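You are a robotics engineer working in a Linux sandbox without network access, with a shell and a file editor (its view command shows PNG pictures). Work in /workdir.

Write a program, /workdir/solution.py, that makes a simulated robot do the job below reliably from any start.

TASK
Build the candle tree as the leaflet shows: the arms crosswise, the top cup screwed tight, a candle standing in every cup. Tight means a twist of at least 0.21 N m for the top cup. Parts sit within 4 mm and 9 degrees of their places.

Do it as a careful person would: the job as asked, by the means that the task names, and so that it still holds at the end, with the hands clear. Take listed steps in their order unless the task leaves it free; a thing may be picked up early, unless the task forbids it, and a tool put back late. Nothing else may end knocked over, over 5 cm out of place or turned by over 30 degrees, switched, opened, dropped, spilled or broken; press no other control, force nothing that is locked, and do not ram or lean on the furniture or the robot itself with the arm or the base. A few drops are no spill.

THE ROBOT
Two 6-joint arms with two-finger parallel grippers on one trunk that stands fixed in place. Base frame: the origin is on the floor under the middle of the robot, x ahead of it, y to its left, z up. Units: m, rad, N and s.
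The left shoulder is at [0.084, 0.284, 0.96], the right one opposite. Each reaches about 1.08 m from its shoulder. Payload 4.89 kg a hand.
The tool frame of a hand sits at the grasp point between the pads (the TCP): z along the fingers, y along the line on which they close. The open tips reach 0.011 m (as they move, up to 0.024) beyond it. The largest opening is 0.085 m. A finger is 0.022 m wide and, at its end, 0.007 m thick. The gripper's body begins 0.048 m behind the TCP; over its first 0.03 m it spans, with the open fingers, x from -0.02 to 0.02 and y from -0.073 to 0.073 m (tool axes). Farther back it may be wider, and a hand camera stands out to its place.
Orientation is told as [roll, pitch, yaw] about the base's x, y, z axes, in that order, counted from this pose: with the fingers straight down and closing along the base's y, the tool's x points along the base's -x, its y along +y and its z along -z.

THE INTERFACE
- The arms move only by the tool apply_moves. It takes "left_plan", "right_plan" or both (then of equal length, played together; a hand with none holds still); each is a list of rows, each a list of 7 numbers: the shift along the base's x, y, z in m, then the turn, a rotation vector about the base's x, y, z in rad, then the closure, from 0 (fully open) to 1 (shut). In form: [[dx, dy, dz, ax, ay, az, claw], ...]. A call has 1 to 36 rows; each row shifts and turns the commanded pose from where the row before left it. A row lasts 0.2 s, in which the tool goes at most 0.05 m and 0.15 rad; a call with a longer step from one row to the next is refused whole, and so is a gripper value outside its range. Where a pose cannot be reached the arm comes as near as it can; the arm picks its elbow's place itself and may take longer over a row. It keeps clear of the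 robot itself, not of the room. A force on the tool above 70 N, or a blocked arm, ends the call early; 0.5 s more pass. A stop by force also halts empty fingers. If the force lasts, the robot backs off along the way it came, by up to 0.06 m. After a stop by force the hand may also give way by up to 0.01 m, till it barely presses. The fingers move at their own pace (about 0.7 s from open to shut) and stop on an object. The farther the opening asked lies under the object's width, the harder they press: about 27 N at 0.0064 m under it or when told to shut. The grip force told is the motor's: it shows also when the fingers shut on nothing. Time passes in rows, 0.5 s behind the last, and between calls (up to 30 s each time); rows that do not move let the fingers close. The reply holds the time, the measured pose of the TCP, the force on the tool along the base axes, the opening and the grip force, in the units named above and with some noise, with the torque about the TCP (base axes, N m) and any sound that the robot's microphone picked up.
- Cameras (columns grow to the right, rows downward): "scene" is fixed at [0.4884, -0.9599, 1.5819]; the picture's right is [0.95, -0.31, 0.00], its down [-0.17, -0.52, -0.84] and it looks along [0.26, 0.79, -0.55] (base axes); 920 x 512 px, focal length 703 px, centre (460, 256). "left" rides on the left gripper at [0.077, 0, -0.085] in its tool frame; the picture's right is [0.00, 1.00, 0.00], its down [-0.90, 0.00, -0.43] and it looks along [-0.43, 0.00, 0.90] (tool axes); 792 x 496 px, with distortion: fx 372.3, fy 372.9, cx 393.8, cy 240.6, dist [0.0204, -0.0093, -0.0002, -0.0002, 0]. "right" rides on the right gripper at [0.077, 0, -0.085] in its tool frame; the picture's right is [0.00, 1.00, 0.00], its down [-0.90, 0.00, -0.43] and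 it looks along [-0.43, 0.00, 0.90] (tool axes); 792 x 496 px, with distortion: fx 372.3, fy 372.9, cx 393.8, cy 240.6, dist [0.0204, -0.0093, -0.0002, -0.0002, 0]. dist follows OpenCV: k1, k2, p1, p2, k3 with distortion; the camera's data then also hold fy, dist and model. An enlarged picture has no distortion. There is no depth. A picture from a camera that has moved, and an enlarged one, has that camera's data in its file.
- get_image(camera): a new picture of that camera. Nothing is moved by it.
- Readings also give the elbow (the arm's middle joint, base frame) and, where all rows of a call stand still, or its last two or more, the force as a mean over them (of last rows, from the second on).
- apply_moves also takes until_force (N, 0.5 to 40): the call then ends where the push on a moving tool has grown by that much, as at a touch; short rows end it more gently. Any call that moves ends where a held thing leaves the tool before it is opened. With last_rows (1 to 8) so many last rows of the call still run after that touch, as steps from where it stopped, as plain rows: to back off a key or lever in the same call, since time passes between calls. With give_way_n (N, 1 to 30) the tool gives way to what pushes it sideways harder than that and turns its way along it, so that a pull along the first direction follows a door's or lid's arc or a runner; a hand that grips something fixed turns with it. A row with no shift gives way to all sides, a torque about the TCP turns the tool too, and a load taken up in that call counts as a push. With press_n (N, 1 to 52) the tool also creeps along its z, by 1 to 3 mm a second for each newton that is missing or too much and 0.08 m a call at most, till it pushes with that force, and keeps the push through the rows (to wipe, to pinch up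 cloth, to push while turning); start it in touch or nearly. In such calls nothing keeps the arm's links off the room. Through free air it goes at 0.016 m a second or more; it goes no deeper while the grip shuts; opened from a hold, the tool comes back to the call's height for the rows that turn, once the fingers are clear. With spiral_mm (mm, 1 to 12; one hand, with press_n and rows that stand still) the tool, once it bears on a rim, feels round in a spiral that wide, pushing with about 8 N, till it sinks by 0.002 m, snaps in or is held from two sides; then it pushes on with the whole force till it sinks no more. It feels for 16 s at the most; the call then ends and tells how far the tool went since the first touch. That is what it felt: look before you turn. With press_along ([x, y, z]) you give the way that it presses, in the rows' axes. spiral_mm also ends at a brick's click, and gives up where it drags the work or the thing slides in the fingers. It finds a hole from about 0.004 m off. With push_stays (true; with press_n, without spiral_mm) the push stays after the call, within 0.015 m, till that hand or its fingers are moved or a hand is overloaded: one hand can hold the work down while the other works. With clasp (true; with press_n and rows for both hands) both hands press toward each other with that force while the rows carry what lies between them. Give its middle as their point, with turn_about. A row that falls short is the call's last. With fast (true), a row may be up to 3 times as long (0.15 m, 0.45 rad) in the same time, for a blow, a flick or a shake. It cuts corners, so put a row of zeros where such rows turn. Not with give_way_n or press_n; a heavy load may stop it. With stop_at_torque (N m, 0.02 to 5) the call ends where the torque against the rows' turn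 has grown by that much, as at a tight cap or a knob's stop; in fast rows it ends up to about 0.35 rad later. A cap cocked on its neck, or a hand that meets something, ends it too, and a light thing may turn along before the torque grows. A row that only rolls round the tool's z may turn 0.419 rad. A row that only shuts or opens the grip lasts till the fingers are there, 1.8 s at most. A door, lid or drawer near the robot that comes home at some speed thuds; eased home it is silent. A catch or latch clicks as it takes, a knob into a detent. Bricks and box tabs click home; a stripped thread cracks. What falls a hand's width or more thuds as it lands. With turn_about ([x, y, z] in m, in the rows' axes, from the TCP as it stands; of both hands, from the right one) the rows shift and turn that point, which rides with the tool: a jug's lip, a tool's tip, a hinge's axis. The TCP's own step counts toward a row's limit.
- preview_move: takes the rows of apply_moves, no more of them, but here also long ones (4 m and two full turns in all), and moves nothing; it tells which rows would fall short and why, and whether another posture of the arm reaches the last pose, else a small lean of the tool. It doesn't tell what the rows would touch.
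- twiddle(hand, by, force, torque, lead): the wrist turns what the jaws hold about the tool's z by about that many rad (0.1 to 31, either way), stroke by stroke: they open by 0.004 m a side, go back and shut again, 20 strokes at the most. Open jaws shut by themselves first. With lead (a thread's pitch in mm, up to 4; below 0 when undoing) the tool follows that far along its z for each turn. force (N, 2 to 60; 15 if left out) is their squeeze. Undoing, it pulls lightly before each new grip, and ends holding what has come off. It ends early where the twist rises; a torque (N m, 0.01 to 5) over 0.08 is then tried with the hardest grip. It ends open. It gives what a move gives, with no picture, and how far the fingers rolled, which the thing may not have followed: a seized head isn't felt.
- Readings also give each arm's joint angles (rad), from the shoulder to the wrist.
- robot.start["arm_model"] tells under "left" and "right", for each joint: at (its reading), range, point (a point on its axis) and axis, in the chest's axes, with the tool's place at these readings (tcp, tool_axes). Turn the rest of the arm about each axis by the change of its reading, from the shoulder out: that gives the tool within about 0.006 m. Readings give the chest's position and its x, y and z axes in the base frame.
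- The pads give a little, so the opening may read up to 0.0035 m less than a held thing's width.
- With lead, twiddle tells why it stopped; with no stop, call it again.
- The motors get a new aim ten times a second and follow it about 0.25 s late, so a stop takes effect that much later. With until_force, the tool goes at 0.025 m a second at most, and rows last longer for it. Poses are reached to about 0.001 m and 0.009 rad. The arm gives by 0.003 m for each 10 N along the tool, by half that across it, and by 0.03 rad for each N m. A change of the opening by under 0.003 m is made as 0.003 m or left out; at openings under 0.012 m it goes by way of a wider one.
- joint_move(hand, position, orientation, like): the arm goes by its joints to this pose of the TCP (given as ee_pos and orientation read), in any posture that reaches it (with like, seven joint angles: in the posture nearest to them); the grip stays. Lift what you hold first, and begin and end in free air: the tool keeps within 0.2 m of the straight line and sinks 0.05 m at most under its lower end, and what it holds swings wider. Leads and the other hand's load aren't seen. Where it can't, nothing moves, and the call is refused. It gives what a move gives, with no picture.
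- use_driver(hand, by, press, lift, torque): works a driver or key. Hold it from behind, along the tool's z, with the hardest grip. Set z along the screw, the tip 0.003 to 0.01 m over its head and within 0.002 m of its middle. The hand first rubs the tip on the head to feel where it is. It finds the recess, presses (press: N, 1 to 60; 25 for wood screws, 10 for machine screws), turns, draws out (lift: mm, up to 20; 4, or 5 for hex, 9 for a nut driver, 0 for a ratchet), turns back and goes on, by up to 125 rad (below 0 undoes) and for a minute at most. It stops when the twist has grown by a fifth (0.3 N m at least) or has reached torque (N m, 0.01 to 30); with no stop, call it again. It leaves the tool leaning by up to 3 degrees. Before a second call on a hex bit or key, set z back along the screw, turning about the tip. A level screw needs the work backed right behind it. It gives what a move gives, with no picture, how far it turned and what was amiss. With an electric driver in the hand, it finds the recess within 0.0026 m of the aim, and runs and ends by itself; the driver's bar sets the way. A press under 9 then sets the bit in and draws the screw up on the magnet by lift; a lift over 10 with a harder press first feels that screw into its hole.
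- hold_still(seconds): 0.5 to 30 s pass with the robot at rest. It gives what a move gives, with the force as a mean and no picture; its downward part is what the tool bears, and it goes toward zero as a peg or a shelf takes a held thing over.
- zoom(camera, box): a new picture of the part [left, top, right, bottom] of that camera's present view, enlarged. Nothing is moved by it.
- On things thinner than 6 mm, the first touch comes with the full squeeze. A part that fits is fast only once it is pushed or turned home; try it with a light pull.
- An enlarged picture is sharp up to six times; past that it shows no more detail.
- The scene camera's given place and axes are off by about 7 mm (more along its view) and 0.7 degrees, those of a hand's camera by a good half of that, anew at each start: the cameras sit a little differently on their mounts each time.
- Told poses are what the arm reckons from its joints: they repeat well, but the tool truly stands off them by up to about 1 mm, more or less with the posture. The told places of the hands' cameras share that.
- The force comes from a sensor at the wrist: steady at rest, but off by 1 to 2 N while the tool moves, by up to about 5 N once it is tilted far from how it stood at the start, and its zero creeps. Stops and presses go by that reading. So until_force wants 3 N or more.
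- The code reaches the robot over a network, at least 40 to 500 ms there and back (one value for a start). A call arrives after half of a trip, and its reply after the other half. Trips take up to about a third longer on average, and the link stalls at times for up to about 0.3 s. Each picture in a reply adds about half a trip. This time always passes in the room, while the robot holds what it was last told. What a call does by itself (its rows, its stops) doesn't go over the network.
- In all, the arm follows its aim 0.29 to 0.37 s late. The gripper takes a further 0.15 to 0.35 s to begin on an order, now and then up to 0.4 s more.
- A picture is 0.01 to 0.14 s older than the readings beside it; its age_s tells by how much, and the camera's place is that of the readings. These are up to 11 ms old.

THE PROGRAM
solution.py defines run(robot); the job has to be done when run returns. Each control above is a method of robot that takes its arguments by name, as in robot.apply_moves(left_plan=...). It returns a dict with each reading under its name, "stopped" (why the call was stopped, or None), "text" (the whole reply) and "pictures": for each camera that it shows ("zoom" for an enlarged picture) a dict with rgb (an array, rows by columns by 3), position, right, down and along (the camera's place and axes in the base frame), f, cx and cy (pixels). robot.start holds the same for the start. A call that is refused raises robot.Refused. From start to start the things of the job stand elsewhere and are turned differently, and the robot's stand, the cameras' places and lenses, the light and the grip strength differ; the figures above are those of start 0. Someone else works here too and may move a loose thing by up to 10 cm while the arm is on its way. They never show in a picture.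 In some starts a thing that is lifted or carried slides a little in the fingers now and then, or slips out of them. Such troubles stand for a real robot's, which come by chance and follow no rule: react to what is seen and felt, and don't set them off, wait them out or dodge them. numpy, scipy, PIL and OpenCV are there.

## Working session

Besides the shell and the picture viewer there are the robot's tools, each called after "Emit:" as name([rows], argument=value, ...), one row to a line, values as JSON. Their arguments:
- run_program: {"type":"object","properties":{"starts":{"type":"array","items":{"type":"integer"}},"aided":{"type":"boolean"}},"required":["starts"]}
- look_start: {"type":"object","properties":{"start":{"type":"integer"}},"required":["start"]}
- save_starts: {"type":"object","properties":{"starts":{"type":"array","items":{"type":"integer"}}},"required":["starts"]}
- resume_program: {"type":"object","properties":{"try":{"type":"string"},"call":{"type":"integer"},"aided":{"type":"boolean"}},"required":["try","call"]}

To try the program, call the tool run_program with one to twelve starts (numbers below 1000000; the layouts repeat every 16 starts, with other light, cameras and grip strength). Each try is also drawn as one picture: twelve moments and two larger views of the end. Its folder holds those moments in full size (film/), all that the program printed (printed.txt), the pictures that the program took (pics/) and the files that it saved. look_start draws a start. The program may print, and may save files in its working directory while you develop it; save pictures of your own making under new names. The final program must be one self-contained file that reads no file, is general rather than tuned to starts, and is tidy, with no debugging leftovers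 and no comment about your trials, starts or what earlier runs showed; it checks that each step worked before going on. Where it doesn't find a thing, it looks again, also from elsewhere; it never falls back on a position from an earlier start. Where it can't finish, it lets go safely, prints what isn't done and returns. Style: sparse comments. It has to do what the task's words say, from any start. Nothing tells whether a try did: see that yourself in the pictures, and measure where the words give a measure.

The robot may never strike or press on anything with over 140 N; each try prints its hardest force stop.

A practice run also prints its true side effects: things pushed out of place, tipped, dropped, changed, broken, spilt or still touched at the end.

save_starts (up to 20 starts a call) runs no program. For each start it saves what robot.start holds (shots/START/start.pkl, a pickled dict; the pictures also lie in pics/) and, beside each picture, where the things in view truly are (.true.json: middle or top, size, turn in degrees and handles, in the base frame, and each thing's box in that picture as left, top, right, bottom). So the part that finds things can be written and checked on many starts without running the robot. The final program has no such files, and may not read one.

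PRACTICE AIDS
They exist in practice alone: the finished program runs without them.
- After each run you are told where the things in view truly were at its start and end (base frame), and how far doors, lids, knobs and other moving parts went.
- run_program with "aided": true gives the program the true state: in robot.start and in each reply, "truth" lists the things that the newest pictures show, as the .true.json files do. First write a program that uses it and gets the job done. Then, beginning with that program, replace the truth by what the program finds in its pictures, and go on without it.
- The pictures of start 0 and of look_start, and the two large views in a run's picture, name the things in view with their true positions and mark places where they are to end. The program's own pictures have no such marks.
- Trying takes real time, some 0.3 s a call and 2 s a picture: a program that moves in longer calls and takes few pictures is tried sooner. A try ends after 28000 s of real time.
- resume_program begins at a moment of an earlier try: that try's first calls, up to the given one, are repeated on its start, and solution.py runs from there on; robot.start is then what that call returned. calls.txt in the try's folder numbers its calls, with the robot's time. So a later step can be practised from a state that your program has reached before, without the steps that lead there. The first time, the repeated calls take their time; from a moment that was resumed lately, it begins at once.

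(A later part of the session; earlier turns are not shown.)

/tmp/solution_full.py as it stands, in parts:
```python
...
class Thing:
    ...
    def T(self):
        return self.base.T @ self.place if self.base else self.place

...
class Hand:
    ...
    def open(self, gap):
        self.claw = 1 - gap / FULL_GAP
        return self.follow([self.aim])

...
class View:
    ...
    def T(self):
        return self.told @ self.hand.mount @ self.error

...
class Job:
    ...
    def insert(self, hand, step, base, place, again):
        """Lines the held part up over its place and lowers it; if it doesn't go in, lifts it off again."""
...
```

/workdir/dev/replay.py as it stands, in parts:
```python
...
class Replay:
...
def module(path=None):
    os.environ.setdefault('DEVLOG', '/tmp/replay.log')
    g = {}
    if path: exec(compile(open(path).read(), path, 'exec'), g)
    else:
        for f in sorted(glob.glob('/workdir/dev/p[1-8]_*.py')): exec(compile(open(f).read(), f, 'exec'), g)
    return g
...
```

Emit:
run_program(starts=[60,48,53,54,56,57,58,59], aided=true)

```text
start 60: the program ran to its end; ended at 571 s after 235 calls; force stops 0; side effects: none; picture: runs/023_start60/film.png
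truly, at the start (base frame, m): candle tree foot middle [0.896, 0.02, 0.822], turned -22.0 degrees; birch bead middle [0.943, 0.184, 0.754], turned -54.0 degrees; long arm middle [0.878, 0.506, 0.753], turned -16.0 degrees; birch bead middle [0.724, 0.207, 0.754], turned -81.0 degrees; medium arm middle [0.71, 0.376, 0.753], turned 4.0 degrees; birch bead middle [0.777, 0.063, 0.754], turned -170.0 degrees; short arm middle [0.89, 0.304, 0.753], turned 78.0 degrees; beeswax candle middle [0.802, -0.136, 0.788], turned -90.0 degrees; beeswax candle middle [0.802, -0.192, 0.788], turned -90.0 degrees; beeswax candle middle [0.802, -0.248, 0.788], turned -90.0 degrees; beeswax candle middle [0.802, -0.304, 0.788], turned -90.0 degrees; beeswax candle middle [0.858, -0.164, 0.788], turned -90.0 degrees; beeswax candle middle [0.858, -0.22, 0.788], turned -90.0 degrees; beeswax candle middle [0.858, -0.276, 0.788], turned -90.0 degrees; top cup middle [0.95, -0.237, 0.757], turned -138.0 degrees
truly, at the end (base frame, m): candle tree foot middle [0.846, 0.144, 0.822], turned -21.0 degrees; birch bead middle [0.943, 0.184, 0.754], turned -54.0 degrees; long arm middle [0.847, 0.145, 0.813], turned 70.0 degrees; birch bead middle [0.846, 0.145, 0.786], turned -79.0 degrees; medium arm middle [0.71, 0.376, 0.753], turned 4.0 degrees; birch bead middle [0.716, 0.082, 0.756], turned -11.0 degrees; short arm middle [0.89, 0.304, 0.753], turned 78.0 degrees; beeswax candle middle [0.802, -0.136, 0.788], turned -90.0 degrees; beeswax candle middle [0.802, -0.192, 0.788], turned -90.0 degrees; beeswax candle middle [0.802, -0.248, 0.788], turned -90.0 degrees; beeswax candle middle [0.802, -0.304, 0.788], turned -90.0 degrees; beeswax candle middle [0.858, -0.164, 0.788],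 turned -90.0 degrees; beeswax candle middle [0.858, -0.22, 0.788], turned -90.0 degrees; beeswax candle middle [0.858, -0.276, 0.788], turned -90.0 degrees; top cup middle [0.95, -0.237, 0.757], turned -138.0 degrees
Trouble: the bead slipped out of the left hand
Trouble: the fingers could not get around the bead
Trouble: the fingers could not get around the bead
Trouble: the fingers could not get around the bead
Trouble: the fingers could not get around the bead
Trouble: the fingers could not get around the bead
Not done: bead on the foot
Not done: medium arm on the foot
Not done: bead on the foot
Not done: short arm on the foot
Not done: top cup on the foot
Not done: candle on the long arm
Not done: candle on the long arm
Not done: candle on the medium arm
Not done: candle on the medium arm
Not done: candle on the short arm
Not done: candle on the short arm
Not done: candle on the top cup
Not done: screwing the top cup tight
The candle tree is not finished.

start 48: the program ran to its end; ended at 765 s after 312 calls; force stops 0; side effects: none; picture: runs/023_start48/film.png
truly, at the start (base frame, m): candle tree foot middle [0.77, 0.025, 0.822], turned 0.0 degrees; birch bead middle [0.996, 0.038, 0.754], turned -60.0 degrees; long arm middle [0.744, 0.399, 0.753], turned -84.0 degrees; birch bead middle [1.03, 0.48, 0.754], turned -18.0 degrees; medium arm middle [0.933, 0.533, 0.753], turned -119.0 degrees; birch bead middle [0.846, 0.332, 0.754], turned -171.0 degrees; short arm middle [0.937, 0.237, 0.753], turned 30.0 degrees; beeswax candle middle [0.852, -0.136, 0.788], turned -90.0 degrees; beeswax candle middle [0.852, -0.192, 0.788], turned -90.0 degrees; beeswax candle middle [0.852, -0.248, 0.788], turned -90.0 degrees; beeswax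 candle middle [0.852, -0.304, 0.788], turned -90.0 degrees; beeswax candle middle [0.908, -0.164, 0.788], turned -90.0 degrees; beeswax candle middle [0.908, -0.22, 0.788], turned -90.0 degrees; beeswax candle middle [0.908, -0.276, 0.788], turned -90.0 degrees; top cup middle [0.895, -0.028, 0.757], turned -79.0 degrees
truly, at the end (base frame, m): candle tree foot middle [0.77, 0.025, 0.822], turned 1.0 degrees; birch bead middle [0.771, 0.025, 0.786], turned -50.0 degrees; long arm middle [0.77, 0.025, 0.813], turned -179.0 degrees; birch bead middle [1.105, 0.496, 0.756], turned -77.0 degrees; medium arm middle [0.771, 0.025, 0.853], turned -89.0 degrees; birch bead middle [0.771, 0.025, 0.826], turned 174.0 degrees; short arm middle [0.937, 0.237, 0.753], turned 30.0 degrees; beeswax candle middle [0.852, -0.136, 0.788], turned -90.0 degrees; beeswax candle middle [0.852, -0.192, 0.788], turned -90.0 degrees; beeswax candle middle [0.852, -0.248, 0.788], turned -90.0 degrees; beeswax candle middle [0.852, -0.304, 0.788], turned -90.0 degrees; beeswax candle middle [0.908, -0.164, 0.788], turned -90.0 degrees; beeswax candle middle [0.908, -0.22, 0.788], turned -90.0 degrees; beeswax candle middle [0.908, -0.276, 0.788], turned -90.0 degrees; top cup middle [0.895, -0.028, 0.757], turned -79.0 degrees
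Trouble: the long arm is not where it was
Trouble: the medium arm slipped out of the left hand
Trouble: the bead slipped out of the left hand
Trouble: the fingers could not get around the bead
Trouble: no bead can be brought to its place
Trouble: the fingers could not get around the bead
Trouble: the fingers could not get around the bead
Not done: bead on the foot
Not done: short arm on the foot
Not done: top cup on the foot
Not done: candle on the long arm
Not done: candle on the long arm
Not done: candle on the medium arm
Not done: candle on the medium arm
Not done: candle on the short arm
Not done: candle on the short arm
Not done: candle on the top cup
Not done: screwing the top cup tight
The candle tree is not finished.

start 53: the program ran to its end; ended at 628 s after 255 calls; force stops 0; side effects: none; picture: runs/023_start53/film.png
truly, at the start (base frame, m): candle tree foot middle [0.685, 0.149, 0.822], turned 59.0 degrees; birch bead middle [0.932, 0.509, 0.754], turned -78.0 degrees; long arm middle [0.728, 0.48, 0.753], turned -93.0 degrees; birch bead middle [0.965, 0.226, 0.754], turned -102.0 degrees; medium arm middle [0.825, 0.394, 0.753], turned 117.0 degrees; birch bead middle [0.869, 0.249, 0.754], turned -118.0 degrees; short arm middle [0.902, 0.145, 0.753], turned 156.0 degrees; beeswax candle middle [0.852, -0.036, 0.788], turned -90.0 degrees; beeswax candle middle [0.852, -0.092, 0.788], turned -90.0 degrees; beeswax candle middle [0.852, -0.148, 0.788], turned -90.0 degrees; beeswax candle middle [0.852, -0.204, 0.788], turned -90.0 degrees; beeswax candle middle [0.908, -0.064, 0.788], turned -90.0 degrees; beeswax candle middle [0.908, -0.12, 0.788], turned -90.0 degrees; beeswax candle middle [0.908, -0.176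, 0.788], turned -90.0 degrees; top cup middle [0.903, 0.069, 0.757], turned 92.0 degrees
truly, at the end (base frame, m): candle tree foot middle [0.685, 0.149, 0.822], turned 59.0 degrees; birch bead middle [0.686, 0.149, 0.826], turned -110.0 degrees; long arm middle [0.685, 0.149, 0.813], turned 59.0 degrees; birch bead middle [0.685, 0.149, 0.786], turned -127.0 degrees; medium arm middle [0.685, 0.149, 0.853], turned 149.0 degrees; birch bead middle [0.825, 0.313, 0.756], turned 55.0 degrees; short arm middle [0.902, 0.145, 0.753], turned 156.0 degrees; beeswax candle middle [0.852, -0.036, 0.788], turned -90.0 degrees; beeswax candle middle [0.852, -0.092, 0.788], turned -90.0 degrees; beeswax candle middle [0.852, -0.148, 0.788], turned -90.0 degrees; beeswax candle middle [0.852, -0.204, 0.788], turned -90.0 degrees; beeswax candle middle [0.908, -0.064, 0.788], turned -90.0 degrees; beeswax candle middle [0.908, -0.12, 0.788], turned -90.0 degrees; beeswax candle middle [0.908, -0.176, 0.788], turned -90.0 degrees; top cup middle [0.903, 0.069, 0.757], turned 92.0 degrees
Trouble: the bead slipped out of the left hand
Trouble: the long arm slipped out of the left hand
Trouble: the bead is not where it was
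Trouble: the bead is not where it was
Trouble: the bead is not where it was
Trouble: the bead is not where it was
Trouble: the bead is not where it was
Not done: bead on the foot
Not done: short arm on the foot
Not done: top cup on the foot
Not done: candle on the long arm
Not done: candle on the long arm
Not done: candle on the medium arm
Not done: candle on the medium arm
Not done: candle on the short arm
Not done: candle on the short arm
Not done: candle on the top cup
Not done: screwing the top cup tight
The candle tree is not finished.

start 54: the program ran to its end; ended at 964 s after 364 calls; force stops 0; side effects: tree bead2 on the floor; picture: runs/023_start54/film.png
truly, at the start (base frame, m): candle tree foot middle [0.843, 0.033, 0.822], turned -169.0 degrees; birch bead middle [0.986, 0.295, 0.754], turned -153.0 degrees; long arm middle [0.679, 0.362, 0.753], turned -102.0 degrees; birch bead middle [0.954, 0.193, 0.754], turned 68.0 degrees; medium arm middle [0.851, 0.243, 0.753], turned -113.0 degrees; birch bead middle [0.679, 0.158, 0.754], turned 105.0 degrees; short arm middle [0.859, 0.469, 0.753], turned -35.0 degrees; beeswax candle middle [0.802, -0.186, 0.788], turned -90.0 degrees; beeswax candle middle [0.802, -0.242, 0.788], turned -90.0 degrees; beeswax candle middle [0.802, -0.298, 0.788], turned -90.0 degrees; beeswax candle middle [0.802, -0.354, 0.788], turned -90.0 degrees; beeswax candle middle [0.858, -0.214, 0.788], turned -90.0 degrees; beeswax candle middle [0.858, -0.27, 0.788], turned -90.0 degrees; beeswax candle middle [0.858, -0.326, 0.788], turned -90.0 degrees; top cup middle [0.955, -0.268, 0.757], turned 25.0 degrees
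truly, at the end (base frame, m): candle tree foot middle [0.843, 0.033, 0.822], turned -169.0 degrees; birch bead middle [0.844, 0.033, 0.826], turned -172.0 degrees; long arm middle [0.843, 0.033, 0.813], turned 101.0 degrees; birch bead middle [0.843, 0.032, 0.786], turned 64.0 degrees; medium arm middle [0.843, 0.033, 0.853], turned 11.0 degrees; birch bead middle [0.575, -0.717, 0.016], turned -92.0 degrees; short arm middle [0.859, 0.469, 0.753], turned -35.0 degrees; beeswax candle middle [0.802, -0.186, 0.788], turned -90.0 degrees; beeswax candle middle [0.802, -0.242, 0.788], turned -90.0 degrees; beeswax candle middle [0.802, -0.298, 0.788], turned -90.0 degrees; beeswax candle middle [0.802, -0.354, 0.788], turned -90.0 degrees; beeswax candle middle [0.858, -0.214, 0.788], turned -90.0 degrees; beeswax candle middle [0.858, -0.27, 0.788], turned -90.0 degrees; beeswax candle middle [0.858, -0.326, 0.788], turned -90.0 degrees; top cup middle [0.955, -0.268, 0.757], turned 25.0 degrees
Trouble: the long arm slipped out of the left hand
Trouble: the bead slipped out of the left hand
Trouble: no bead can be brought to its place
Trouble: no bead can be brought to its place
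Trouble: no bead can be brought to its place
Trouble: no bead can be brought to its place
Trouble: no bead can be brought to its place
Not done: bead on the foot
Not done: short arm on the foot
Not done: top cup on the foot
Not done: candle on the long arm
Not done: candle on the long arm
Not done: candle on the medium arm
Not done: candle on the medium arm
Not done: candle on the short arm
Not done: candle on the short arm
Not done: candle on the top cup
Not done: screwing the top cup tight
The candle tree is not finished.

start 56: the program ran to its end; ended at 576 s after 236 calls; force stops 0; side effects: none; picture: runs/023_start56/film.png
truly, at the start (base frame, m): candle tree foot middle [0.866, -0.029, 0.822], turned -26.0 degrees; birch bead middle [0.956, 0.175, 0.754], turned -138.0 degrees; long arm middle [0.67, 0.227, 0.753], turned 86.0 degrees; birch bead middle [0.937, 0.38, 0.754], turned -77.0 degrees; medium arm middle [0.708, 0.495, 0.753], turned -117.0 degrees; birch bead middle [0.867, 0.183, 0.754], turned 163.0 degrees; short arm middle [0.853, 0.375, 0.753], turned -95.0 degrees; beeswax candle middle [0.802, -0.136, 0.788], turned -90.0 degrees; beeswax candle middle [0.802, -0.192, 0.788], turned -90.0 degrees; beeswax candle middle [0.802, -0.248, 0.788], turned -90.0 degrees; beeswax candle middle [0.802, -0.304, 0.788], turned -90.0 degrees; beeswax candle middle [0.858, -0.164, 0.788], turned -90.0 degrees; beeswax candle middle [0.858, -0.22, 0.788], turned -90.0 degrees; beeswax candle middle [0.858, -0.276, 0.788], turned -90.0 degrees; top cup middle [0.649, -0.023, 0.757], turned 23.0 degrees
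truly, at the end (base frame, m): candle tree foot middle [0.814, -0.004, 0.822], turned -22.0 degrees; birch bead middle [0.815, -0.004, 0.826], turned -169.0 degrees; long arm middle [0.814, -0.004, 0.813], turned -22.0 degrees; birch bead middle [0.883, 0.403, 0.756], turned 138.0 degrees; medium arm middle [0.814, -0.004, 0.853], turned -113.0 degrees; birch bead middle [0.815, -0.004, 0.786], turned 142.0 degrees; short arm middle [0.853, 0.375, 0.753], turned -95.0 degrees; beeswax candle middle [0.802, -0.136, 0.788], turned -90.0 degrees; beeswax candle middle [0.802, -0.192, 0.788], turned -90.0 degrees; beeswax candle middle [0.802, -0.248, 0.788], turned -90.0 degrees; beeswax candle middle [0.802, -0.304, 0.788], turned -90.0 degrees; beeswax candle middle [0.858, -0.164, 0.788], turned -90.0 degrees; beeswax candle middle [0.858, -0.276, 0.788], turned -90.0 degrees; top cup middle [0.649, -0.023, 0.757], turned 23.0 degrees
Trouble: the long arm slipped out of the right hand
Trouble: the bead slipped out of the left hand
Trouble: no bead can be brought to its place
Trouble: no bead can be brought to its place
Trouble: no bead can be brought to its place
Trouble: no bead can be brought to its place
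Not done: bead on the foot
Not done: short arm on the foot
Not done: top cup on the foot
Not done: candle on the long arm
Not done: candle on the long arm
Not done: candle on the medium arm
Not done: candle on the medium arm
Not done: candle on the short arm
Not done: candle on the short arm
Not done: candle on the top cup
Not done: screwing the top cup tight
The candle tree is not finished.

start 57: the program ran to its end; ended at 834 s after 343 calls; force stops 0; side effects: none; picture: runs/023_start57/film.png
truly, at the start (base frame, m): candle tree foot middle [0.736, 0.09, 0.822], turned 96.0 degrees; birch bead middle [0.819, 0.569, 0.754], turned -27.0 degrees; long arm middle [0.685, 0.443, 0.753], turned -90.0 degrees; birch bead middle [1.008, 0.475, 0.754], turned 138.0 degrees; medium arm middle [0.733, 0.431, 0.753], turned -90.0 degrees; birch bead middle [0.777, 0.218, 0.754], turned -170.0 degrees; short arm middle [0.856, 0.388, 0.753], turned -133.0 degrees; beeswax candle middle [0.802, -0.036, 0.788], turned -90.0 degrees; beeswax candle middle [0.802, -0.092, 0.788], turned -90.0 degrees; beeswax candle middle [0.802, -0.148, 0.788], turned -90.0 degrees; beeswax candle middle [0.802, -0.204, 0.788], turned -90.0 degrees; beeswax candle middle [0.858, -0.064, 0.788], turned -90.0 degrees; beeswax candle middle [0.858, -0.12, 0.788], turned -90.0 degrees; beeswax candle middle [0.858, -0.176, 0.788], turned -90.0 degrees; top cup middle [0.84, -0.316, 0.757], turned -47.0 degrees
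truly, at the end (base frame, m): candle tree foot middle [0.733, 0.09, 0.822], turned 95.0 degrees; birch bead middle [0.734, 0.089, 0.826], turned -45.0 degrees; long arm middle [0.734, 0.09, 0.813], turned -174.0 degrees; birch bead middle [0.734, 0.09, 0.786], turned 134.0 degrees; medium arm middle [0.734, 0.09, 0.853], turned 96.0 degrees; birch bead middle [0.901, 0.244, 0.756], turned -136.0 degrees; short arm middle [0.856, 0.388, 0.753], turned -133.0 degrees; beeswax candle middle [0.802, -0.036, 0.788], turned -90.0 degrees; beeswax candle middle [0.802, -0.092, 0.788], turned -90.0 degrees; beeswax candle middle [0.802, -0.148, 0.788], turned -90.0 degrees; beeswax candle middle [0.802, -0.204, 0.788], turned -90.0 degrees; beeswax candle middle [0.858, -0.064, 0.788], turned -90.0 degrees; beeswax candle middle [0.858, -0.12, 0.788], turned -90.0 degrees; beeswax candle middle [0.858, -0.176, 0.788], turned -90.0 degrees; top cup middle [0.84, -0.316, 0.757], turned -47.0 degrees
Trouble: the bead slipped out of the left hand
Trouble: the long arm slipped out of the left hand
Trouble: the fingers could not get around the bead
Trouble: the fingers could not get around the bead
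Trouble: the fingers could not get around the bead
Trouble: the fingers could not get around the bead
Trouble: the fingers could not get around the bead
Not done: bead on the foot
Not done: short arm on the foot
Not done: top cup on the foot
Not done: candle on the long arm
Not done: candle on the long arm
Not done: candle on the medium arm
Not done: candle on the medium arm
Not done: candle on the short arm
Not done: candle on the short arm
Not done: candle on the top cup
Not done: screwing the top cup tight
The candle tree is not finished.

start 58: the program ran to its end; ended at 797 s after 323 calls; force stops 0; side effects: none; picture: runs/023_start58/film.png
truly, at the start (base frame, m): candle tree foot middle [0.892, -0.02, 0.822], turned -126.0 degrees; birch bead middle [0.831, 0.149, 0.754], turned -160.0 degrees; long arm middle [0.653, 0.032, 0.753], turned -113.0 degrees; birch bead middle [0.922, 0.313, 0.754], turned -156.0 degrees; medium arm middle [0.687, 0.319, 0.753], turned 126.0 degrees; birch bead middle [0.756, -0.117, 0.754], turned 172.0 degrees; short arm middle [0.888, 0.212, 0.753], turned -172.0 degrees; beeswax candle middle [0.802, -0.236, 0.788], turned -90.0 degrees; beeswax candle middle [0.802, -0.292, 0.788], turned -90.0 degrees; beeswax candle middle [0.802, -0.348, 0.788], turned -90.0 degrees; beeswax candle middle [0.802, -0.404, 0.788], turned -90.0 degrees; beeswax candle middle [0.858, -0.264, 0.788], turned -90.0 degrees; beeswax candle middle [0.858, -0.32, 0.788], turned -90.0 degrees; beeswax candle middle [0.858, -0.376, 0.788], turned -90.0 degrees; top cup middle [0.852, -0.166, 0.757], turned -158.0 degrees
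truly, at the end (base frame, m): candle tree foot middle [0.793, 0.004, 0.822], turned -125.0 degrees; birch bead middle [0.793, 0.004, 0.786], turned 151.0 degrees; long arm middle [0.794, 0.004, 0.813], turned 145.0 degrees; birch bead middle [0.794, 0.004, 0.826], turned -175.0 degrees; medium arm middle [0.794, 0.004, 0.853], turned -125.0 degrees; birch bead middle [0.822, -0.152, 0.756], turned -85.0 degrees; short arm middle [0.888, 0.212, 0.753], turned -172.0 degrees; beeswax candle middle [0.802, -0.236, 0.788], turned -90.0 degrees; beeswax candle middle [0.802, -0.292, 0.788], turned -90.0 degrees; beeswax candle middle [0.802, -0.348, 0.788], turned -90.0 degrees; beeswax candle middle [0.802, -0.404, 0.788], turned -90.0 degrees; beeswax candle middle [0.858, -0.264, 0.788], turned -90.0 degrees; beeswax candle middle [0.858, -0.32, 0.788], turned -90.0 degrees; beeswax candle middle [0.858, -0.376, 0.788], turned -90.0 degrees; top cup middle [0.852, -0.166, 0.757], turned -158.0 degrees
Trouble: the bead slipped out of the left hand
Trouble: the medium arm slipped out of the left hand
Trouble: the fingers could not get around the bead
Trouble: the fingers could not get around the bead
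Trouble: the fingers could not get around the bead
Trouble: the fingers could not get around the bead
Trouble: the fingers could not get around the bead
Not done: bead on the foot
Not done: short arm on the foot
Not done: top cup on the foot
Not done: candle on the long arm
Not done: candle on the long arm
Not done: candle on the medium arm
Not done: candle on the medium arm
Not done: candle on the short arm
Not done: candle on the short arm
Not done: candle on the top cup
Not done: screwing the top cup tight
The candle tree is not finished.

start 59: the program ran to its end; ended at 1195 s after 495 calls; force stops 0; side effects: none; picture: runs/023_start59/film.png
truly, at the start (base frame, m): candle tree foot middle [0.798, -0.007, 0.822], turned 58.0 degrees; birch bead middle [0.926, 0.414, 0.754], turned 73.0 degrees; long arm middle [0.67, 0.25, 0.753], turned -90.0 degrees; birch bead middle [0.617, 0.161, 0.754], turned -10.0 degrees; medium arm middle [0.77, 0.425, 0.753], turned -90.0 degrees; birch bead middle [0.664, 0.042, 0.754], turned -81.0 degrees; short arm middle [0.909, 0.271, 0.753], turned -97.0 degrees; beeswax candle middle [0.802, -0.236, 0.788], turned -90.0 degrees; beeswax candle middle [0.802, -0.292, 0.788], turned -90.0 degrees; beeswax candle middle [0.802, -0.348, 0.788], turned -90.0 degrees; beeswax candle middle [0.802, -0.404, 0.788], turned -90.0 degrees; beeswax candle middle [0.858, -0.264, 0.788], turned -90.0 degrees; beeswax candle middle [0.858, -0.32, 0.788], turned -90.0 degrees; beeswax candle middle [0.858, -0.376, 0.788], turned -90.0 degrees; top cup middle [0.689, -0.402, 0.757], turned -108.0 degrees
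truly, at the end (base frame, m): candle tree foot middle [0.797, -0.008, 0.822], turned 58.0 degrees; birch bead middle [0.796, -0.008, 0.866], turned -5.0 degrees; long arm middle [0.796, -0.008, 0.813], turned -123.0 degrees; birch bead middle [0.796, -0.008, 0.826], turned 8.0 degrees; medium arm middle [0.797, -0.008, 0.853], turned 144.0 degrees; birch bead middle [0.797, -0.008, 0.786], turned -90.0 degrees; short arm middle [0.797, -0.008, 0.893], turned -126.0 degrees; beeswax candle middle [0.859, 0.088, 0.854], turned -121.0 degrees; beeswax candle middle [0.734, -0.105, 0.854], turned -33.0 degrees; beeswax candle middle [0.832, 0.04, 0.934], turned -37.0 degrees; beeswax candle middle [0.796, -0.009, 0.954], turned -67.0 degrees; beeswax candle middle [0.867, -0.06, 0.894], turned -41.0 degrees; beeswax candle middle [0.725, 0.044, 0.894], turned -36.0 degrees; beeswax candle middle [0.761, -0.057, 0.934], turned -66.0 degrees; top cup middle [0.797, -0.008, 0.909], turned 142.0 degrees
Trouble: the long arm slipped out of the right hand
Trouble: the bead slipped out of the left hand
Trouble: the top cup slipped out of the right hand
Trouble: the candle slipped out of the left hand
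Trouble: the candle slipped out of the right hand
The candle tree is built.
```

```bash
cd /workdir && for s in 60 48 53 56 57 58; do echo == $s; grep -v "^      " runs/023_start$s/log.txt | grep -E -B4 -m2 "TROUBLE (the fingers|the bead is|no bead)" | grep -v -E "^things|  tree|stock" | cut -c1-210;  grep "^find bead" runs/023_start$s/log.txt | sed -n 2,3p | cut -c1-250; done; grep -B8 -m1 "TROUBLE the fingers" runs/023_start60/log.txt | cut -c1-300
```

```text
== 60
  placed 0.74 [err [ 0.2  0.  -0.1] yaw -0.3 lean 0.0 true 0]
take bead left 0.041 tilt 45 0.052000000000000005 0.032 [0.712 0.095 0.755] 
  loose bead 0.66 [0.022 1.256 0.076] 1.5 [err [-0.3  0.4 -1.1] lean 90.0 true 58]
  loose bead 0.62 [-0.163 -0.472  0.275] -0.6 [err [-0.4 -0.1 -0.8] lean 90.0 true 58]
TROUBLE the fingers could not get around the bead
--
take bead right 0.04 tilt 45 0.052000000000000005 0.032 [0.72  0.068 0.755] 
  loose bead 0.58 [0.207 0.344 0.009] 1.7 [err [-0.2 -0.6 -0.9] lean 90.0 true 58]
  loose bead 0.5 [ 0.418 -0.09   0.007] 1.8 [err [ 0.2 -0.7 -0.9] lean 90.0 true 58]
TROUBLE the fingers could not get around the bead
find bead [(0.64, array([0.716, 0.081, 0.755]), 90)] rest [(0.53, array([0.716, 0.081, 0.754]), 0, True), (0.44, array([ 1.15 , -0.217,  0.755]), 90, False)]
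== 48
take bead left 0.033 tilt 55 0.052000000000000005 0.032 [1.119 0.499 0.756] 
  loose bead 0.76 [-0.751  0.239  0.301] -0.2 [err [-0.5 -0.4 -0. ] lean 90.0 true 90]
  loose bead 0.75 [-0.775 -0.363 -0.007] -0.0 [err [-1.3 -0.7 -0. ] lean 90.0 true 90]
TROUBLE the fingers could not get around the bead
--
  adopt bead 0.29
find bead [] rest []
find bead [] rest []
TROUBLE no bead can be brought to its place
find bead [(0.7, array([1.105, 0.495, 0.756]), 90)] rest [(0.59, array([1.107, 0.496, 0.754]), 0, True)]
find bead [] rest []
== 53
  placed 0.75 [err [0.3 0.7 0.9] yaw 0.3 lean 0.1 true 0]
take bead left 0.04 tilt 45 0.052000000000000005 0.032 [0.822 0.301 0.756] 
  loose bead 0.46 [-0.795  0.525  0.107] -1.0 [err [-0.3  1.7  0.2] lean 90.0 true 122]
TROUBLE the bead is not where it was
--
take bead left 0.04 tilt 45 0.052000000000000005 0.032 [0.822 0.301 0.756] 
  loose bead 0.44 [-0.592  1.856  0.002] 0.1 [err [-0.5  3.   0. ] lean 90.0 true 122]
TROUBLE the bead is not where it was
find bead [(0.61, array([0.825, 0.314, 0.756]), 90)] rest [(0.5, array([0.826, 0.314, 0.755]), 0, True)]
== 56
find bead [(0.74, array([0.883, 0.403, 0.756]), 90)] rest [(0.55, array([0.884, 0.404, 0.754]), 0, True), (0.42, array([ 1.112, -0.47 ,  0.753]), 0, False)]
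TROUBLE no bead can be brought to its place
TROUBLE no bead can be brought to its place
find bead [(0.74, array([0.883, 0.403, 0.756]), 90)] rest [(0.55, array([0.884, 0.404, 0.754]), 0, True), (0.42, array([ 1.112, -0.47 ,  0.753]), 0, False)]
== 57
  placed 0.74 [err [-0.6  0.3  0.6] yaw -0.0 lean 0.1 true 0]
take bead left 0.039 tilt 45 0.052000000000000005 0.032 [0.909 0.234 0.756] 
  loose bead 0.72 [ 0.717 -0.168  0.212] 1.4 [err [-0.4  0.3 -0.3] lean 90.0 true 90]
  loose bead 0.75 [-0.396 -0.34   0.186] 0.2 [err [-0.8 -0.  -0.1] lean 90.0 true 90]
TROUBLE the fingers could not get around the bead
--
take bead left 0.039 tilt 45 0.052000000000000005 0.032 [0.909 0.234 0.756] 
  loose bead 0.75 [0.904 0.192 0.207] 0.1 [err [-0.4  0.4  0.1] lean 90.0 true 90]
  loose bead 0.76 [-0.212 -0.556  0.129] 0.3 [err [-0.6 -0.1  0.3] lean 90.0 true 90]
TROUBLE the fingers could not get around the bead
find bead [] rest [(0.56, array([0.9  , 0.244, 0.756]), 90, False), (0.55, array([0.9  , 0.244, 0.756]), 90, False)]
find bead [] rest [(0.56, array([0.9  , 0.244, 0.756]), 90, False), (0.55, array([0.9  , 0.244, 0.756]), 90, False)]
== 58
  placed 0.77 [err [ 0.6 -0.9 -0.1] yaw -0.1 lean 0.0 true 0]
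take bead right 0.039 tilt 45 0.052000000000000005 0.032 [ 0.836 -0.157  0.755] 
  loose bead 0.6 [0.645 0.227 0.001] -0.8 [err [ 0.8 -0.4 -0.7] lean 90.0 true 67]
  loose bead 0.61 [ 1.278 -0.485  0.213] -0.1 [err [ 2.1 -0.9 -0.5] lean 90.0 true 67]
TROUBLE the fingers could not get around the bead
--
take bead right 0.039 tilt 45 0.052000000000000005 0.032 [ 0.835 -0.157  0.755] 
  loose bead 0.56 [1.176 0.2   0.039] -0.7 [err [ 1.1 -0.5 -0.5] lean 90.0 true 67]
  loose bead 0.62 [-0.319 -0.25  -0.036] -1.1 [err [ 0.8 -0.7 -0.5] lean 90.0 true 67]
TROUBLE the fingers could not get around the bead
find bead [(0.66, array([ 0.822, -0.153,  0.755]), 90)] rest [(0.51, array([ 0.823, -0.152,  0.754]), 0, True)]
      #122 t=321.6 l apply n=4  p=[0.718 0.07  0.811] F=[ 1.2  0.5 -0.7] M=[0.01 0.13 0.16] gap=0.052 
      #123 t=323.3 l apply n=4  p=[0.717 0.07  0.813] F=[ 0.9  0.8 -0.8] M=[-0.04  0.11  0.12] gap=0.052 
      #124 t=326.5 l apply n=12 {'until_force': 6} p=[0.718 0.07  0.77 ] F=[1.2 0.9 0.5] M=[-0.06  0.14  0.09] gap=0.052 ["stopped in row 12 (left hand): the force on the tool changed by as much as was asked; the commanded pose now lies on the row's line, as far along as the tool got"]
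      #125 get_image left wall 356 cpu 58
      settled by [-0.241  0.113  0.097]
  loose bead 0.62 [-0.163 -0.472  0.275] -0.6 [err [-0.4 -0.1 -0.8] lean 90.0 true 58]
      #126 t=328.2 l apply n=1  p=[0.718 0.07  0.77 ] F=[1.3 0.5 0.5] M=[-0.09  0.14  0.11] gap=0.052 
      #127 t=330.5 l apply n=7  p=[0.717 0.07  0.819] F=[ 1.2  0.7 -0.7] M=[-0.03  0.14  0.12] gap=0.052 
TROUBLE the fingers could not get around the bead
```

```bash
cd /workdir && for s in 60 48 53 54 56 57 58 59; do echo == $s; grep -A1 "^INJECT" runs/023_start$s/log.txt | grep -v "^--" | paste - - | cut -c1-110;  done; grep -v "^      " runs/023_start59/log.txt | grep -E -A9 "INJECT (bead|top|candle)" | grep -v -E "^things|  tree|stock" | cut -c1-210
```

```text
== 60
INJECT bead 0	      #55 t=156.0 l apply n=9  p=[0.77  0.064 0.801] F=[ 0.6 -1.  -0.6] M=[0.09 0.02 0.09] gap=0
== 48
INJECT medium arm 0	      #128 t=327.6 l apply n=9  p=[0.932 0.53  0.801] F=[-0.6 -0.4  0.4] M=[ 0.06 -0.07 -0
INJECT bead 0	      #174 t=433.7 l apply n=9  p=[1.026 0.478 0.802] F=[-0.4  0.5  0.2] M=[-0.05 -0.04 -0.05] g
== 53
INJECT bead 5	      #43 t=126.1 l apply n=9  p=[0.784 0.221 0.883] F=[-0.2  0.3 -0.8] M=[-0.03 -0.13 -0.01] ga
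INJECT long arm 0	      #93 t=245.4 l apply n=9  p=[0.727 0.474 0.801] F=[-0.2  0.4 -1. ] M=[-0.01 -0.01  0.01
== 54
INJECT long arm 5	      #79 t=227.6 l apply n=9  p=[0.716 0.297 0.834] F=[ 0.4 -1.5 -0.8] M=[0.23 0.06 0.04] g
== 56
INJECT long arm 0	      #80 t=218.8 r apply n=9  p=[0.671 0.218 0.801] F=[ 0.8 -0.4 -1.2] M=[0.15 0.1  0.11] g
INJECT bead 0	      #170 t=426.0 l apply n=9  p=[0.936 0.38  0.8  ] F=[0.1 0.2 0.6] M=[-0.04  0.01 -0.02] gap=
== 57
INJECT bead 5	      #42 t=122.5 l apply n=9  p=[0.748 0.166 0.897] F=[-0.2  0.4  0.1] M=[-0.05 -0.01 -0.02] ga
INJECT long arm 9	      #117 t=301.6 l apply n=13  p=[0.748 0.241 0.901] F=[-0.5  0.5 -0.2] M=[-0.08 -0.04  0.
== 58
INJECT bead 0	      #57 t=153.6 l apply n=9  p=[ 0.753 -0.113  0.8  ] F=[-1.6  1.7  0.1] M=[-0.16 -0.15 -0.03]
INJECT medium arm 9	      #167 t=441.6 l apply n=13  p=[0.722 0.193 0.863] F=[ 0.5  0.  -0.3] M=[-0.01  0.07  
== 59
INJECT long arm 0	      #64 t=172.8 r apply n=9  p=[0.668 0.243 0.802] F=[-0.1 -1.1 -0.3] M=[ 0.13 -0.02  0.02
INJECT bead 5	      #159 t=378.4 l apply n=9  p=[0.88  0.262 0.859] F=[ 0.6 -0.3 -0.2] M=[0.08 0.11 0.01] gap=
INJECT top cup 0	      #221 t=505.2 r apply n=9  p=[ 0.69  -0.401  0.804] F=[ 0.5 -0.2 -0.5] M=[ 0.03  0.08 -0
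INJECT candle 0	      #317 t=844.8 l apply n=9  p=[ 0.801 -0.235  0.854] F=[ 1.2 -0.5  3.7] M=[ 0.13  0.19 -0.
INJECT candle 0	      #378 t=968.0 r apply n=9  p=[ 0.857 -0.262  0.854] F=[ 0.6 -0.5  4. ] M=[ 0.08  0.05 -0.
INJECT bead 5
TROUBLE the bead slipped out of the left hand
find bead [(0.73, array([0.746, 0.334, 0.755]), 0)] rest [(0.61, array([0.746, 0.334, 0.756]), 90, True), (0.6, array([0.746, 0.334, 0.756]), 90, True)]
take bead left 0.05 tilt 0 0.052000000000000005 0.032 [0.746 0.334 0.741] 
  loose bead 0.75 [-0.101  0.077  0.228] 0.0 
  loose bead 0.79 [-0.436  0.022  0.318] 0.0 
  held bead 0.68 [-0.125 -0.05  -0.19 ] [-0.004  0.025 -0.   ] [err [-0.3  0.4  0.7] lean 0.1 true 180]
--
INJECT top cup 0
TROUBLE the top cup slipped out of the right hand
find top cup [] rest [(0.47, array([ 0.693, -0.402,  0.758]), 0, False), (0.42, array([ 0.697, -0.4  ,  0.758]), 180, False)]
find top cup [] rest [(0.47, array([ 0.693, -0.402,  0.758]), 0, False), (0.42, array([ 0.697, -0.4  ,  0.758]), 180, False)]
find top cup [(0.64, array([ 0.689, -0.401,  0.758]), 0)] rest [(0.53, array([ 0.688, -0.401,  0.758]), 180, True), (0.4, array([ 0.691, -0.399,  0.756]), 90, True)]
take top cup right 0.05 tilt 0 0.05160000000000001 0.0316 [ 0.689 -0.401  0.74 ] 
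--
INJECT candle 0
TROUBLE the candle slipped out of the left hand
find candle [(0.69, array([ 0.801, -0.236,  0.785]), 0)] rest [(0.29, array([ 0.815, -0.251,  0.779]), 0, False), (0.27, array([ 0.816, -0.215,  0.751]), 90, False)]
take candle left 0.044 tilt 24 0.04 0.02 [ 0.801 -0.236  0.746] 
  loose candle 0.79 [ 0.776 -0.413 -0.039] -0.0 [err [-0.3 -0.4  0.5] lean 0.0 true 0]
  loose candle 0.81 [ 0.432 -0.344  0.019] -0.0 [err [ 0.2 -0.7  0.5] lean 0.0 true 0]
  held candle 0.71 [-0.683 -0.263  0.199] [-0.121  0.018  0.303] [err [ 0.9 -1.2  0.8] lean 0.2 true 1]
--
INJECT candle 0
TROUBLE the candle slipped out of the right hand
find candle [(0.74, array([ 0.857, -0.263,  0.785]), 0)] rest [(0.37, array([ 0.871, -0.314,  0.785]), 0, False), (0.35, array([ 0.871, -0.314,  0.779]), 0, False)]
take candle right 0.047 tilt 12 0.04 0.02 [ 0.857 -0.263  0.746] 
  loose candle 0.76 [-0.008  0.36  -0.047] -0.0 [err [-0.5  1.4  0.3] lean 0.0 true 0]
  loose candle 0.73 [ 1.032 -0.844  0.013] -0.0 [err [0.5 0.6 0.4] lean 0.0 true 0]
```

View /workdir/runs/023_start54/film.png

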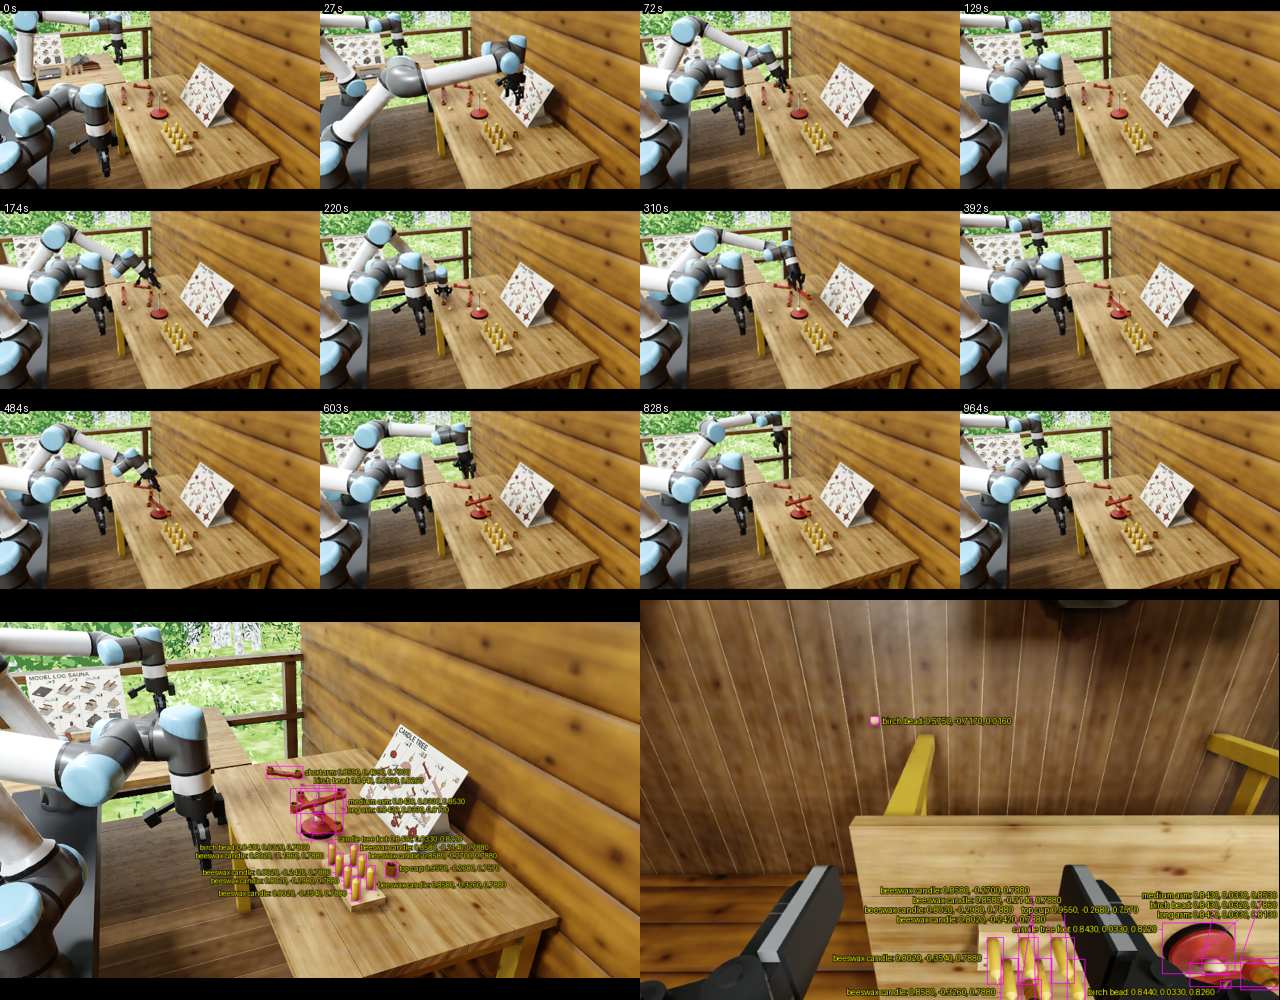

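```bash
cd /workdir && grep -B14 "TROUBLE the bead slipped" runs/023_start54/log.txt | cut -c1-220; grep "^find bead" runs/023_start54/log.txt | cut -c1-200 | head -4
```

```text
      #118 t=328.0 l apply n=1  p=[0.842 0.041 0.94 ] F=[-2.9  0.9  1.1] M=[-0.02 -0.33  0.18] gap=0.052 
      #119 t=334.0 l apply n=25  p=[0.667 0.129 0.815] F=[-1.9  0.1 -0.4] M=[-0.01 -0.26  0.05] gap=0.052 
      #120 get_image left wall 333 cpu 49
      settled by [ 0.255 -0.17   0.184]
  loose bead 0.77 [ 0.925 -0.103  0.409] 0.0 [err [-0.2 -0.2 -0.9] lean 0.0 true 0]
      #121 t=336.4 l apply n=4  p=[0.668 0.128 0.815] F=[-2.1 -0.1  0.5] M=[ 0.02 -0.23  0.06] gap=0.052 
      #122 t=339.6 l apply n=11 {'until_force': 6} p=[0.668 0.128 0.766] F=[-1.6  0.1  0.3] M=[-0.02 -0.17  0.06] gap=0.052 
      #123 get_image left wall 336 cpu 49
      settled by [ 0.168 -0.064  0.189]
  loose bead 0.75 [-0.677  0.21  -0.039] 0.0 [err [-0.9 -0.  -1. ] lean 0.0 true 0]
      #124 t=341.9 l apply n=4  p=[0.667 0.129 0.765] F=[-2.3  0.4  0.2] M=[-0.04 -0.25  0.04] gap=0.052 
      #125 t=343.7 l apply n=4  p=[0.667 0.129 0.766] F=[-1.9  0.2  0.5] M=[-0.02 -0.19  0.04] gap=0.052 
      #126 t=345.9 l apply n=1  p=[0.667 0.129 0.766] F=[-2.   0.4  1.4] M=[-0.01 -0.23  0.04] gap=0.0324 
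      #127 t=347.6 l apply n=5  p=[0.667 0.129 0.801] F=[-2.2  0.8 -0.1] M=[-0.1  -0.29 -0.01] gap=0.0 ['stopped in row 5 (left hand): the held thing left the tool; the commanded pose is now the measured one']
TROUBLE the bead slipped out of the left hand
find bead [(0.76, array([0.954, 0.192, 0.752]), 0), (0.71, array([0.986, 0.294, 0.752]), 0)] rest [(0.62, array([0.953, 0.192, 0.753]), 90, True), (0.61, array([0.953, 0.192, 0.753]), 90, True)]
find bead [(0.74, array([0.672, 0.127, 0.753]), 0)] rest [(0.56, array([0.672, 0.127, 0.754]), 90, True), (0.56, array([0.671, 0.127, 0.754]), 90, True)]
find bead [] rest [(0.44, array([ 1.281, -0.28 ,  0.752]), 0, False), (0.44, array([ 1.285, -0.282,  0.754]), 90, False)]
find bead [] rest [(0.44, array([ 1.281, -0.28 ,  0.752]), 0, False), (0.44, array([ 1.285, -0.282,  0.754]), 90, False)]
```

```bash
cd /workdir && cp solution.py /tmp/solution_full.py && cat > solution.py <<'EOF'
def run(robot):
    claw = 1 - 0.029 / 0.085
    r = robot.apply_moves(left_plan=[[0] * 6 + [claw]])
    print(r['left_finger_gap'], r['left_grip_force'], r['left_orientation'])
    r = robot.apply_moves(left_plan=[[0, 0, 0.007, 0, 0, 0, claw]] * 5)
    print(r['left_finger_gap'], r['left_grip_force'], r['stopped'], r['left_ee_pos'])
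    for i in range(3):
        t = robot.get_image(camera='scene')
        print(t['time'], [(x['centre'], x['tilt']) for x in t['truth'] if 'bead' in x['name']])
EOF
```

```text
(no output)
```

Emit:
resume_program(try="023_start54", call=125, aided=true)

```text
start 54: the program crashed; ended at 348 s after 3 calls; force stops 0; side effects: tree bead2 on the floor; picture: runs/024_start54/film.png
truly, at the start (base frame, m): candle tree foot middle [0.843, 0.033, 0.822], turned -169.0 degrees; birch bead middle [0.986, 0.295, 0.754], turned -153.0 degrees; long arm middle [0.679, 0.362, 0.753], turned -102.0 degrees; birch bead middle [0.954, 0.193, 0.754], turned 68.0 degrees; medium arm middle [0.851, 0.243, 0.753], turned -113.0 degrees; birch bead middle [0.679, 0.158, 0.754], turned 105.0 degrees; short arm middle [0.859, 0.469, 0.753], turned -35.0 degrees; beeswax candle middle [0.802, -0.186, 0.788], turned -90.0 degrees; beeswax candle middle [0.802, -0.242, 0.788], turned -90.0 degrees; beeswax candle middle [0.802, -0.298, 0.788], turned -90.0 degrees; beeswax candle middle [0.802, -0.354, 0.788], turned -90.0 degrees; beeswax candle middle [0.858, -0.214, 0.788], turned -90.0 degrees; beeswax candle middle [0.858, -0.27, 0.788], turned -90.0 degrees; beeswax candle middle [0.858, -0.326, 0.788], turned -90.0 degrees; top cup middle [0.955, -0.268, 0.757], turned 25.0 degrees
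truly, at the end (base frame, m): candle tree foot middle [0.843, 0.033, 0.822], turned -169.0 degrees; birch bead middle [0.986, 0.295, 0.754], turned -153.0 degrees; long arm middle [0.843, 0.033, 0.813], turned 101.0 degrees; birch bead middle [0.843, 0.032, 0.786], turned 64.0 degrees; medium arm middle [0.851, 0.243, 0.753], turned -113.0 degrees; birch bead middle [0.53, 0.182, 0.101], turned -131.0 degrees; short arm middle [0.859, 0.469, 0.753], turned -35.0 degrees; beeswax candle middle [0.802, -0.186, 0.788], turned -90.0 degrees; beeswax candle middle [0.802, -0.242, 0.788], turned -90.0 degrees; beeswax candle middle [0.802, -0.298, 0.788], turned -90.0 degrees; beeswax candle middle [0.802, -0.354, 0.788], turned -90.0 degrees; beeswax candle middle [0.858, -0.214, 0.788], turned -90.0 degrees; beeswax candle middle [0.858, -0.27, 0.788], turned -90.0 degrees; beeswax candle middle [0.858, -0.326, 0.788], turned -90.0 degrees; top cup middle [0.955, -0.268, 0.757], turned 25.0 degrees
0.0324 18.0 [-0.005, -0.52, -0.258]
0.0284 0.0 stopped in row 5 (left hand): the held thing left the tool; the commanded pose is now the measured one [0.6668, 0.1285, 0.8012]
Traceback (most recent call last):
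  File "solution.py", line 9, in run
    print(t['time'], [(x['centre'], x['tilt']) for x in t['truth'] if 'bead' in x['name']])
          ~^^^^^^^^
KeyError: 'time'
```

```bash
cd /workdir && cp /tmp/solution_full.py solution.py && cat > /tmp/t13.py <<'EOF'
import sys; sys.path.insert(0,'/workdir/dev')
from replay import *
out = {}
for s in (60, 48, 53, 56, 57, 58):
    run = f'/workdir/runs/023_start{s}'
    g = module(f'{run}/solution.py')
    rec = []
    def pack(v):
        return dict(rgb=v.rgb, told=v.told, error=v.error, focal=v.focal, centre=v.centre, distortion=v.distortion, finger_balls=v.finger_balls, load=v.load, tool=v.tool, mount=v.hand.mount, wood=v.hand.wood)
    J = g['Job']
    ts0, sl0 = J.take_stock, J.sight_loose
    def ts(self, views):
        rec.append(('scan', [pack(v) for v in views], [(t.kind, t.T) for t in self.things], vars(self.table).copy(), g['LAST'].get('truth')))
        return ts0(self, views)
    see0 = g['Hand'].see
    def see(self):
        v = see0(self); self.last = v; return v
    g['Hand'].see = see
    def sl(self, hand, thing):
        try: sl0(self, hand, thing)
        finally:
            if thing.kind == 'bead' and abs(thing.T[2, 2]) < 0.9:
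                rec.append(('hover', [pack(hand.last)], [(t.kind, t.T) for t in self.things], vars(self.table).copy(), g['LAST'].get('truth')))
    J.take_stock, J.sight_loose = ts, sl
    try: g['run'](Replay(run))
    except End as e: print('end', e)
    scans = [r for r in rec if r[0] == 'scan']
    pickle.dump(scans[-4:] + [r for r in rec if r[0] == 'hover'][:3], open(f'/tmp/bead{s}.pkl', 'wb'))
    print(s, len(rec), flush=True)
EOF
timeout 570 python /tmp/t13.py 2>&1 | grep -v -E "^(Trouble|Not done|The candle)"
```

```text
60 15
48 12
53 11
56 5
57 16
58 16
```

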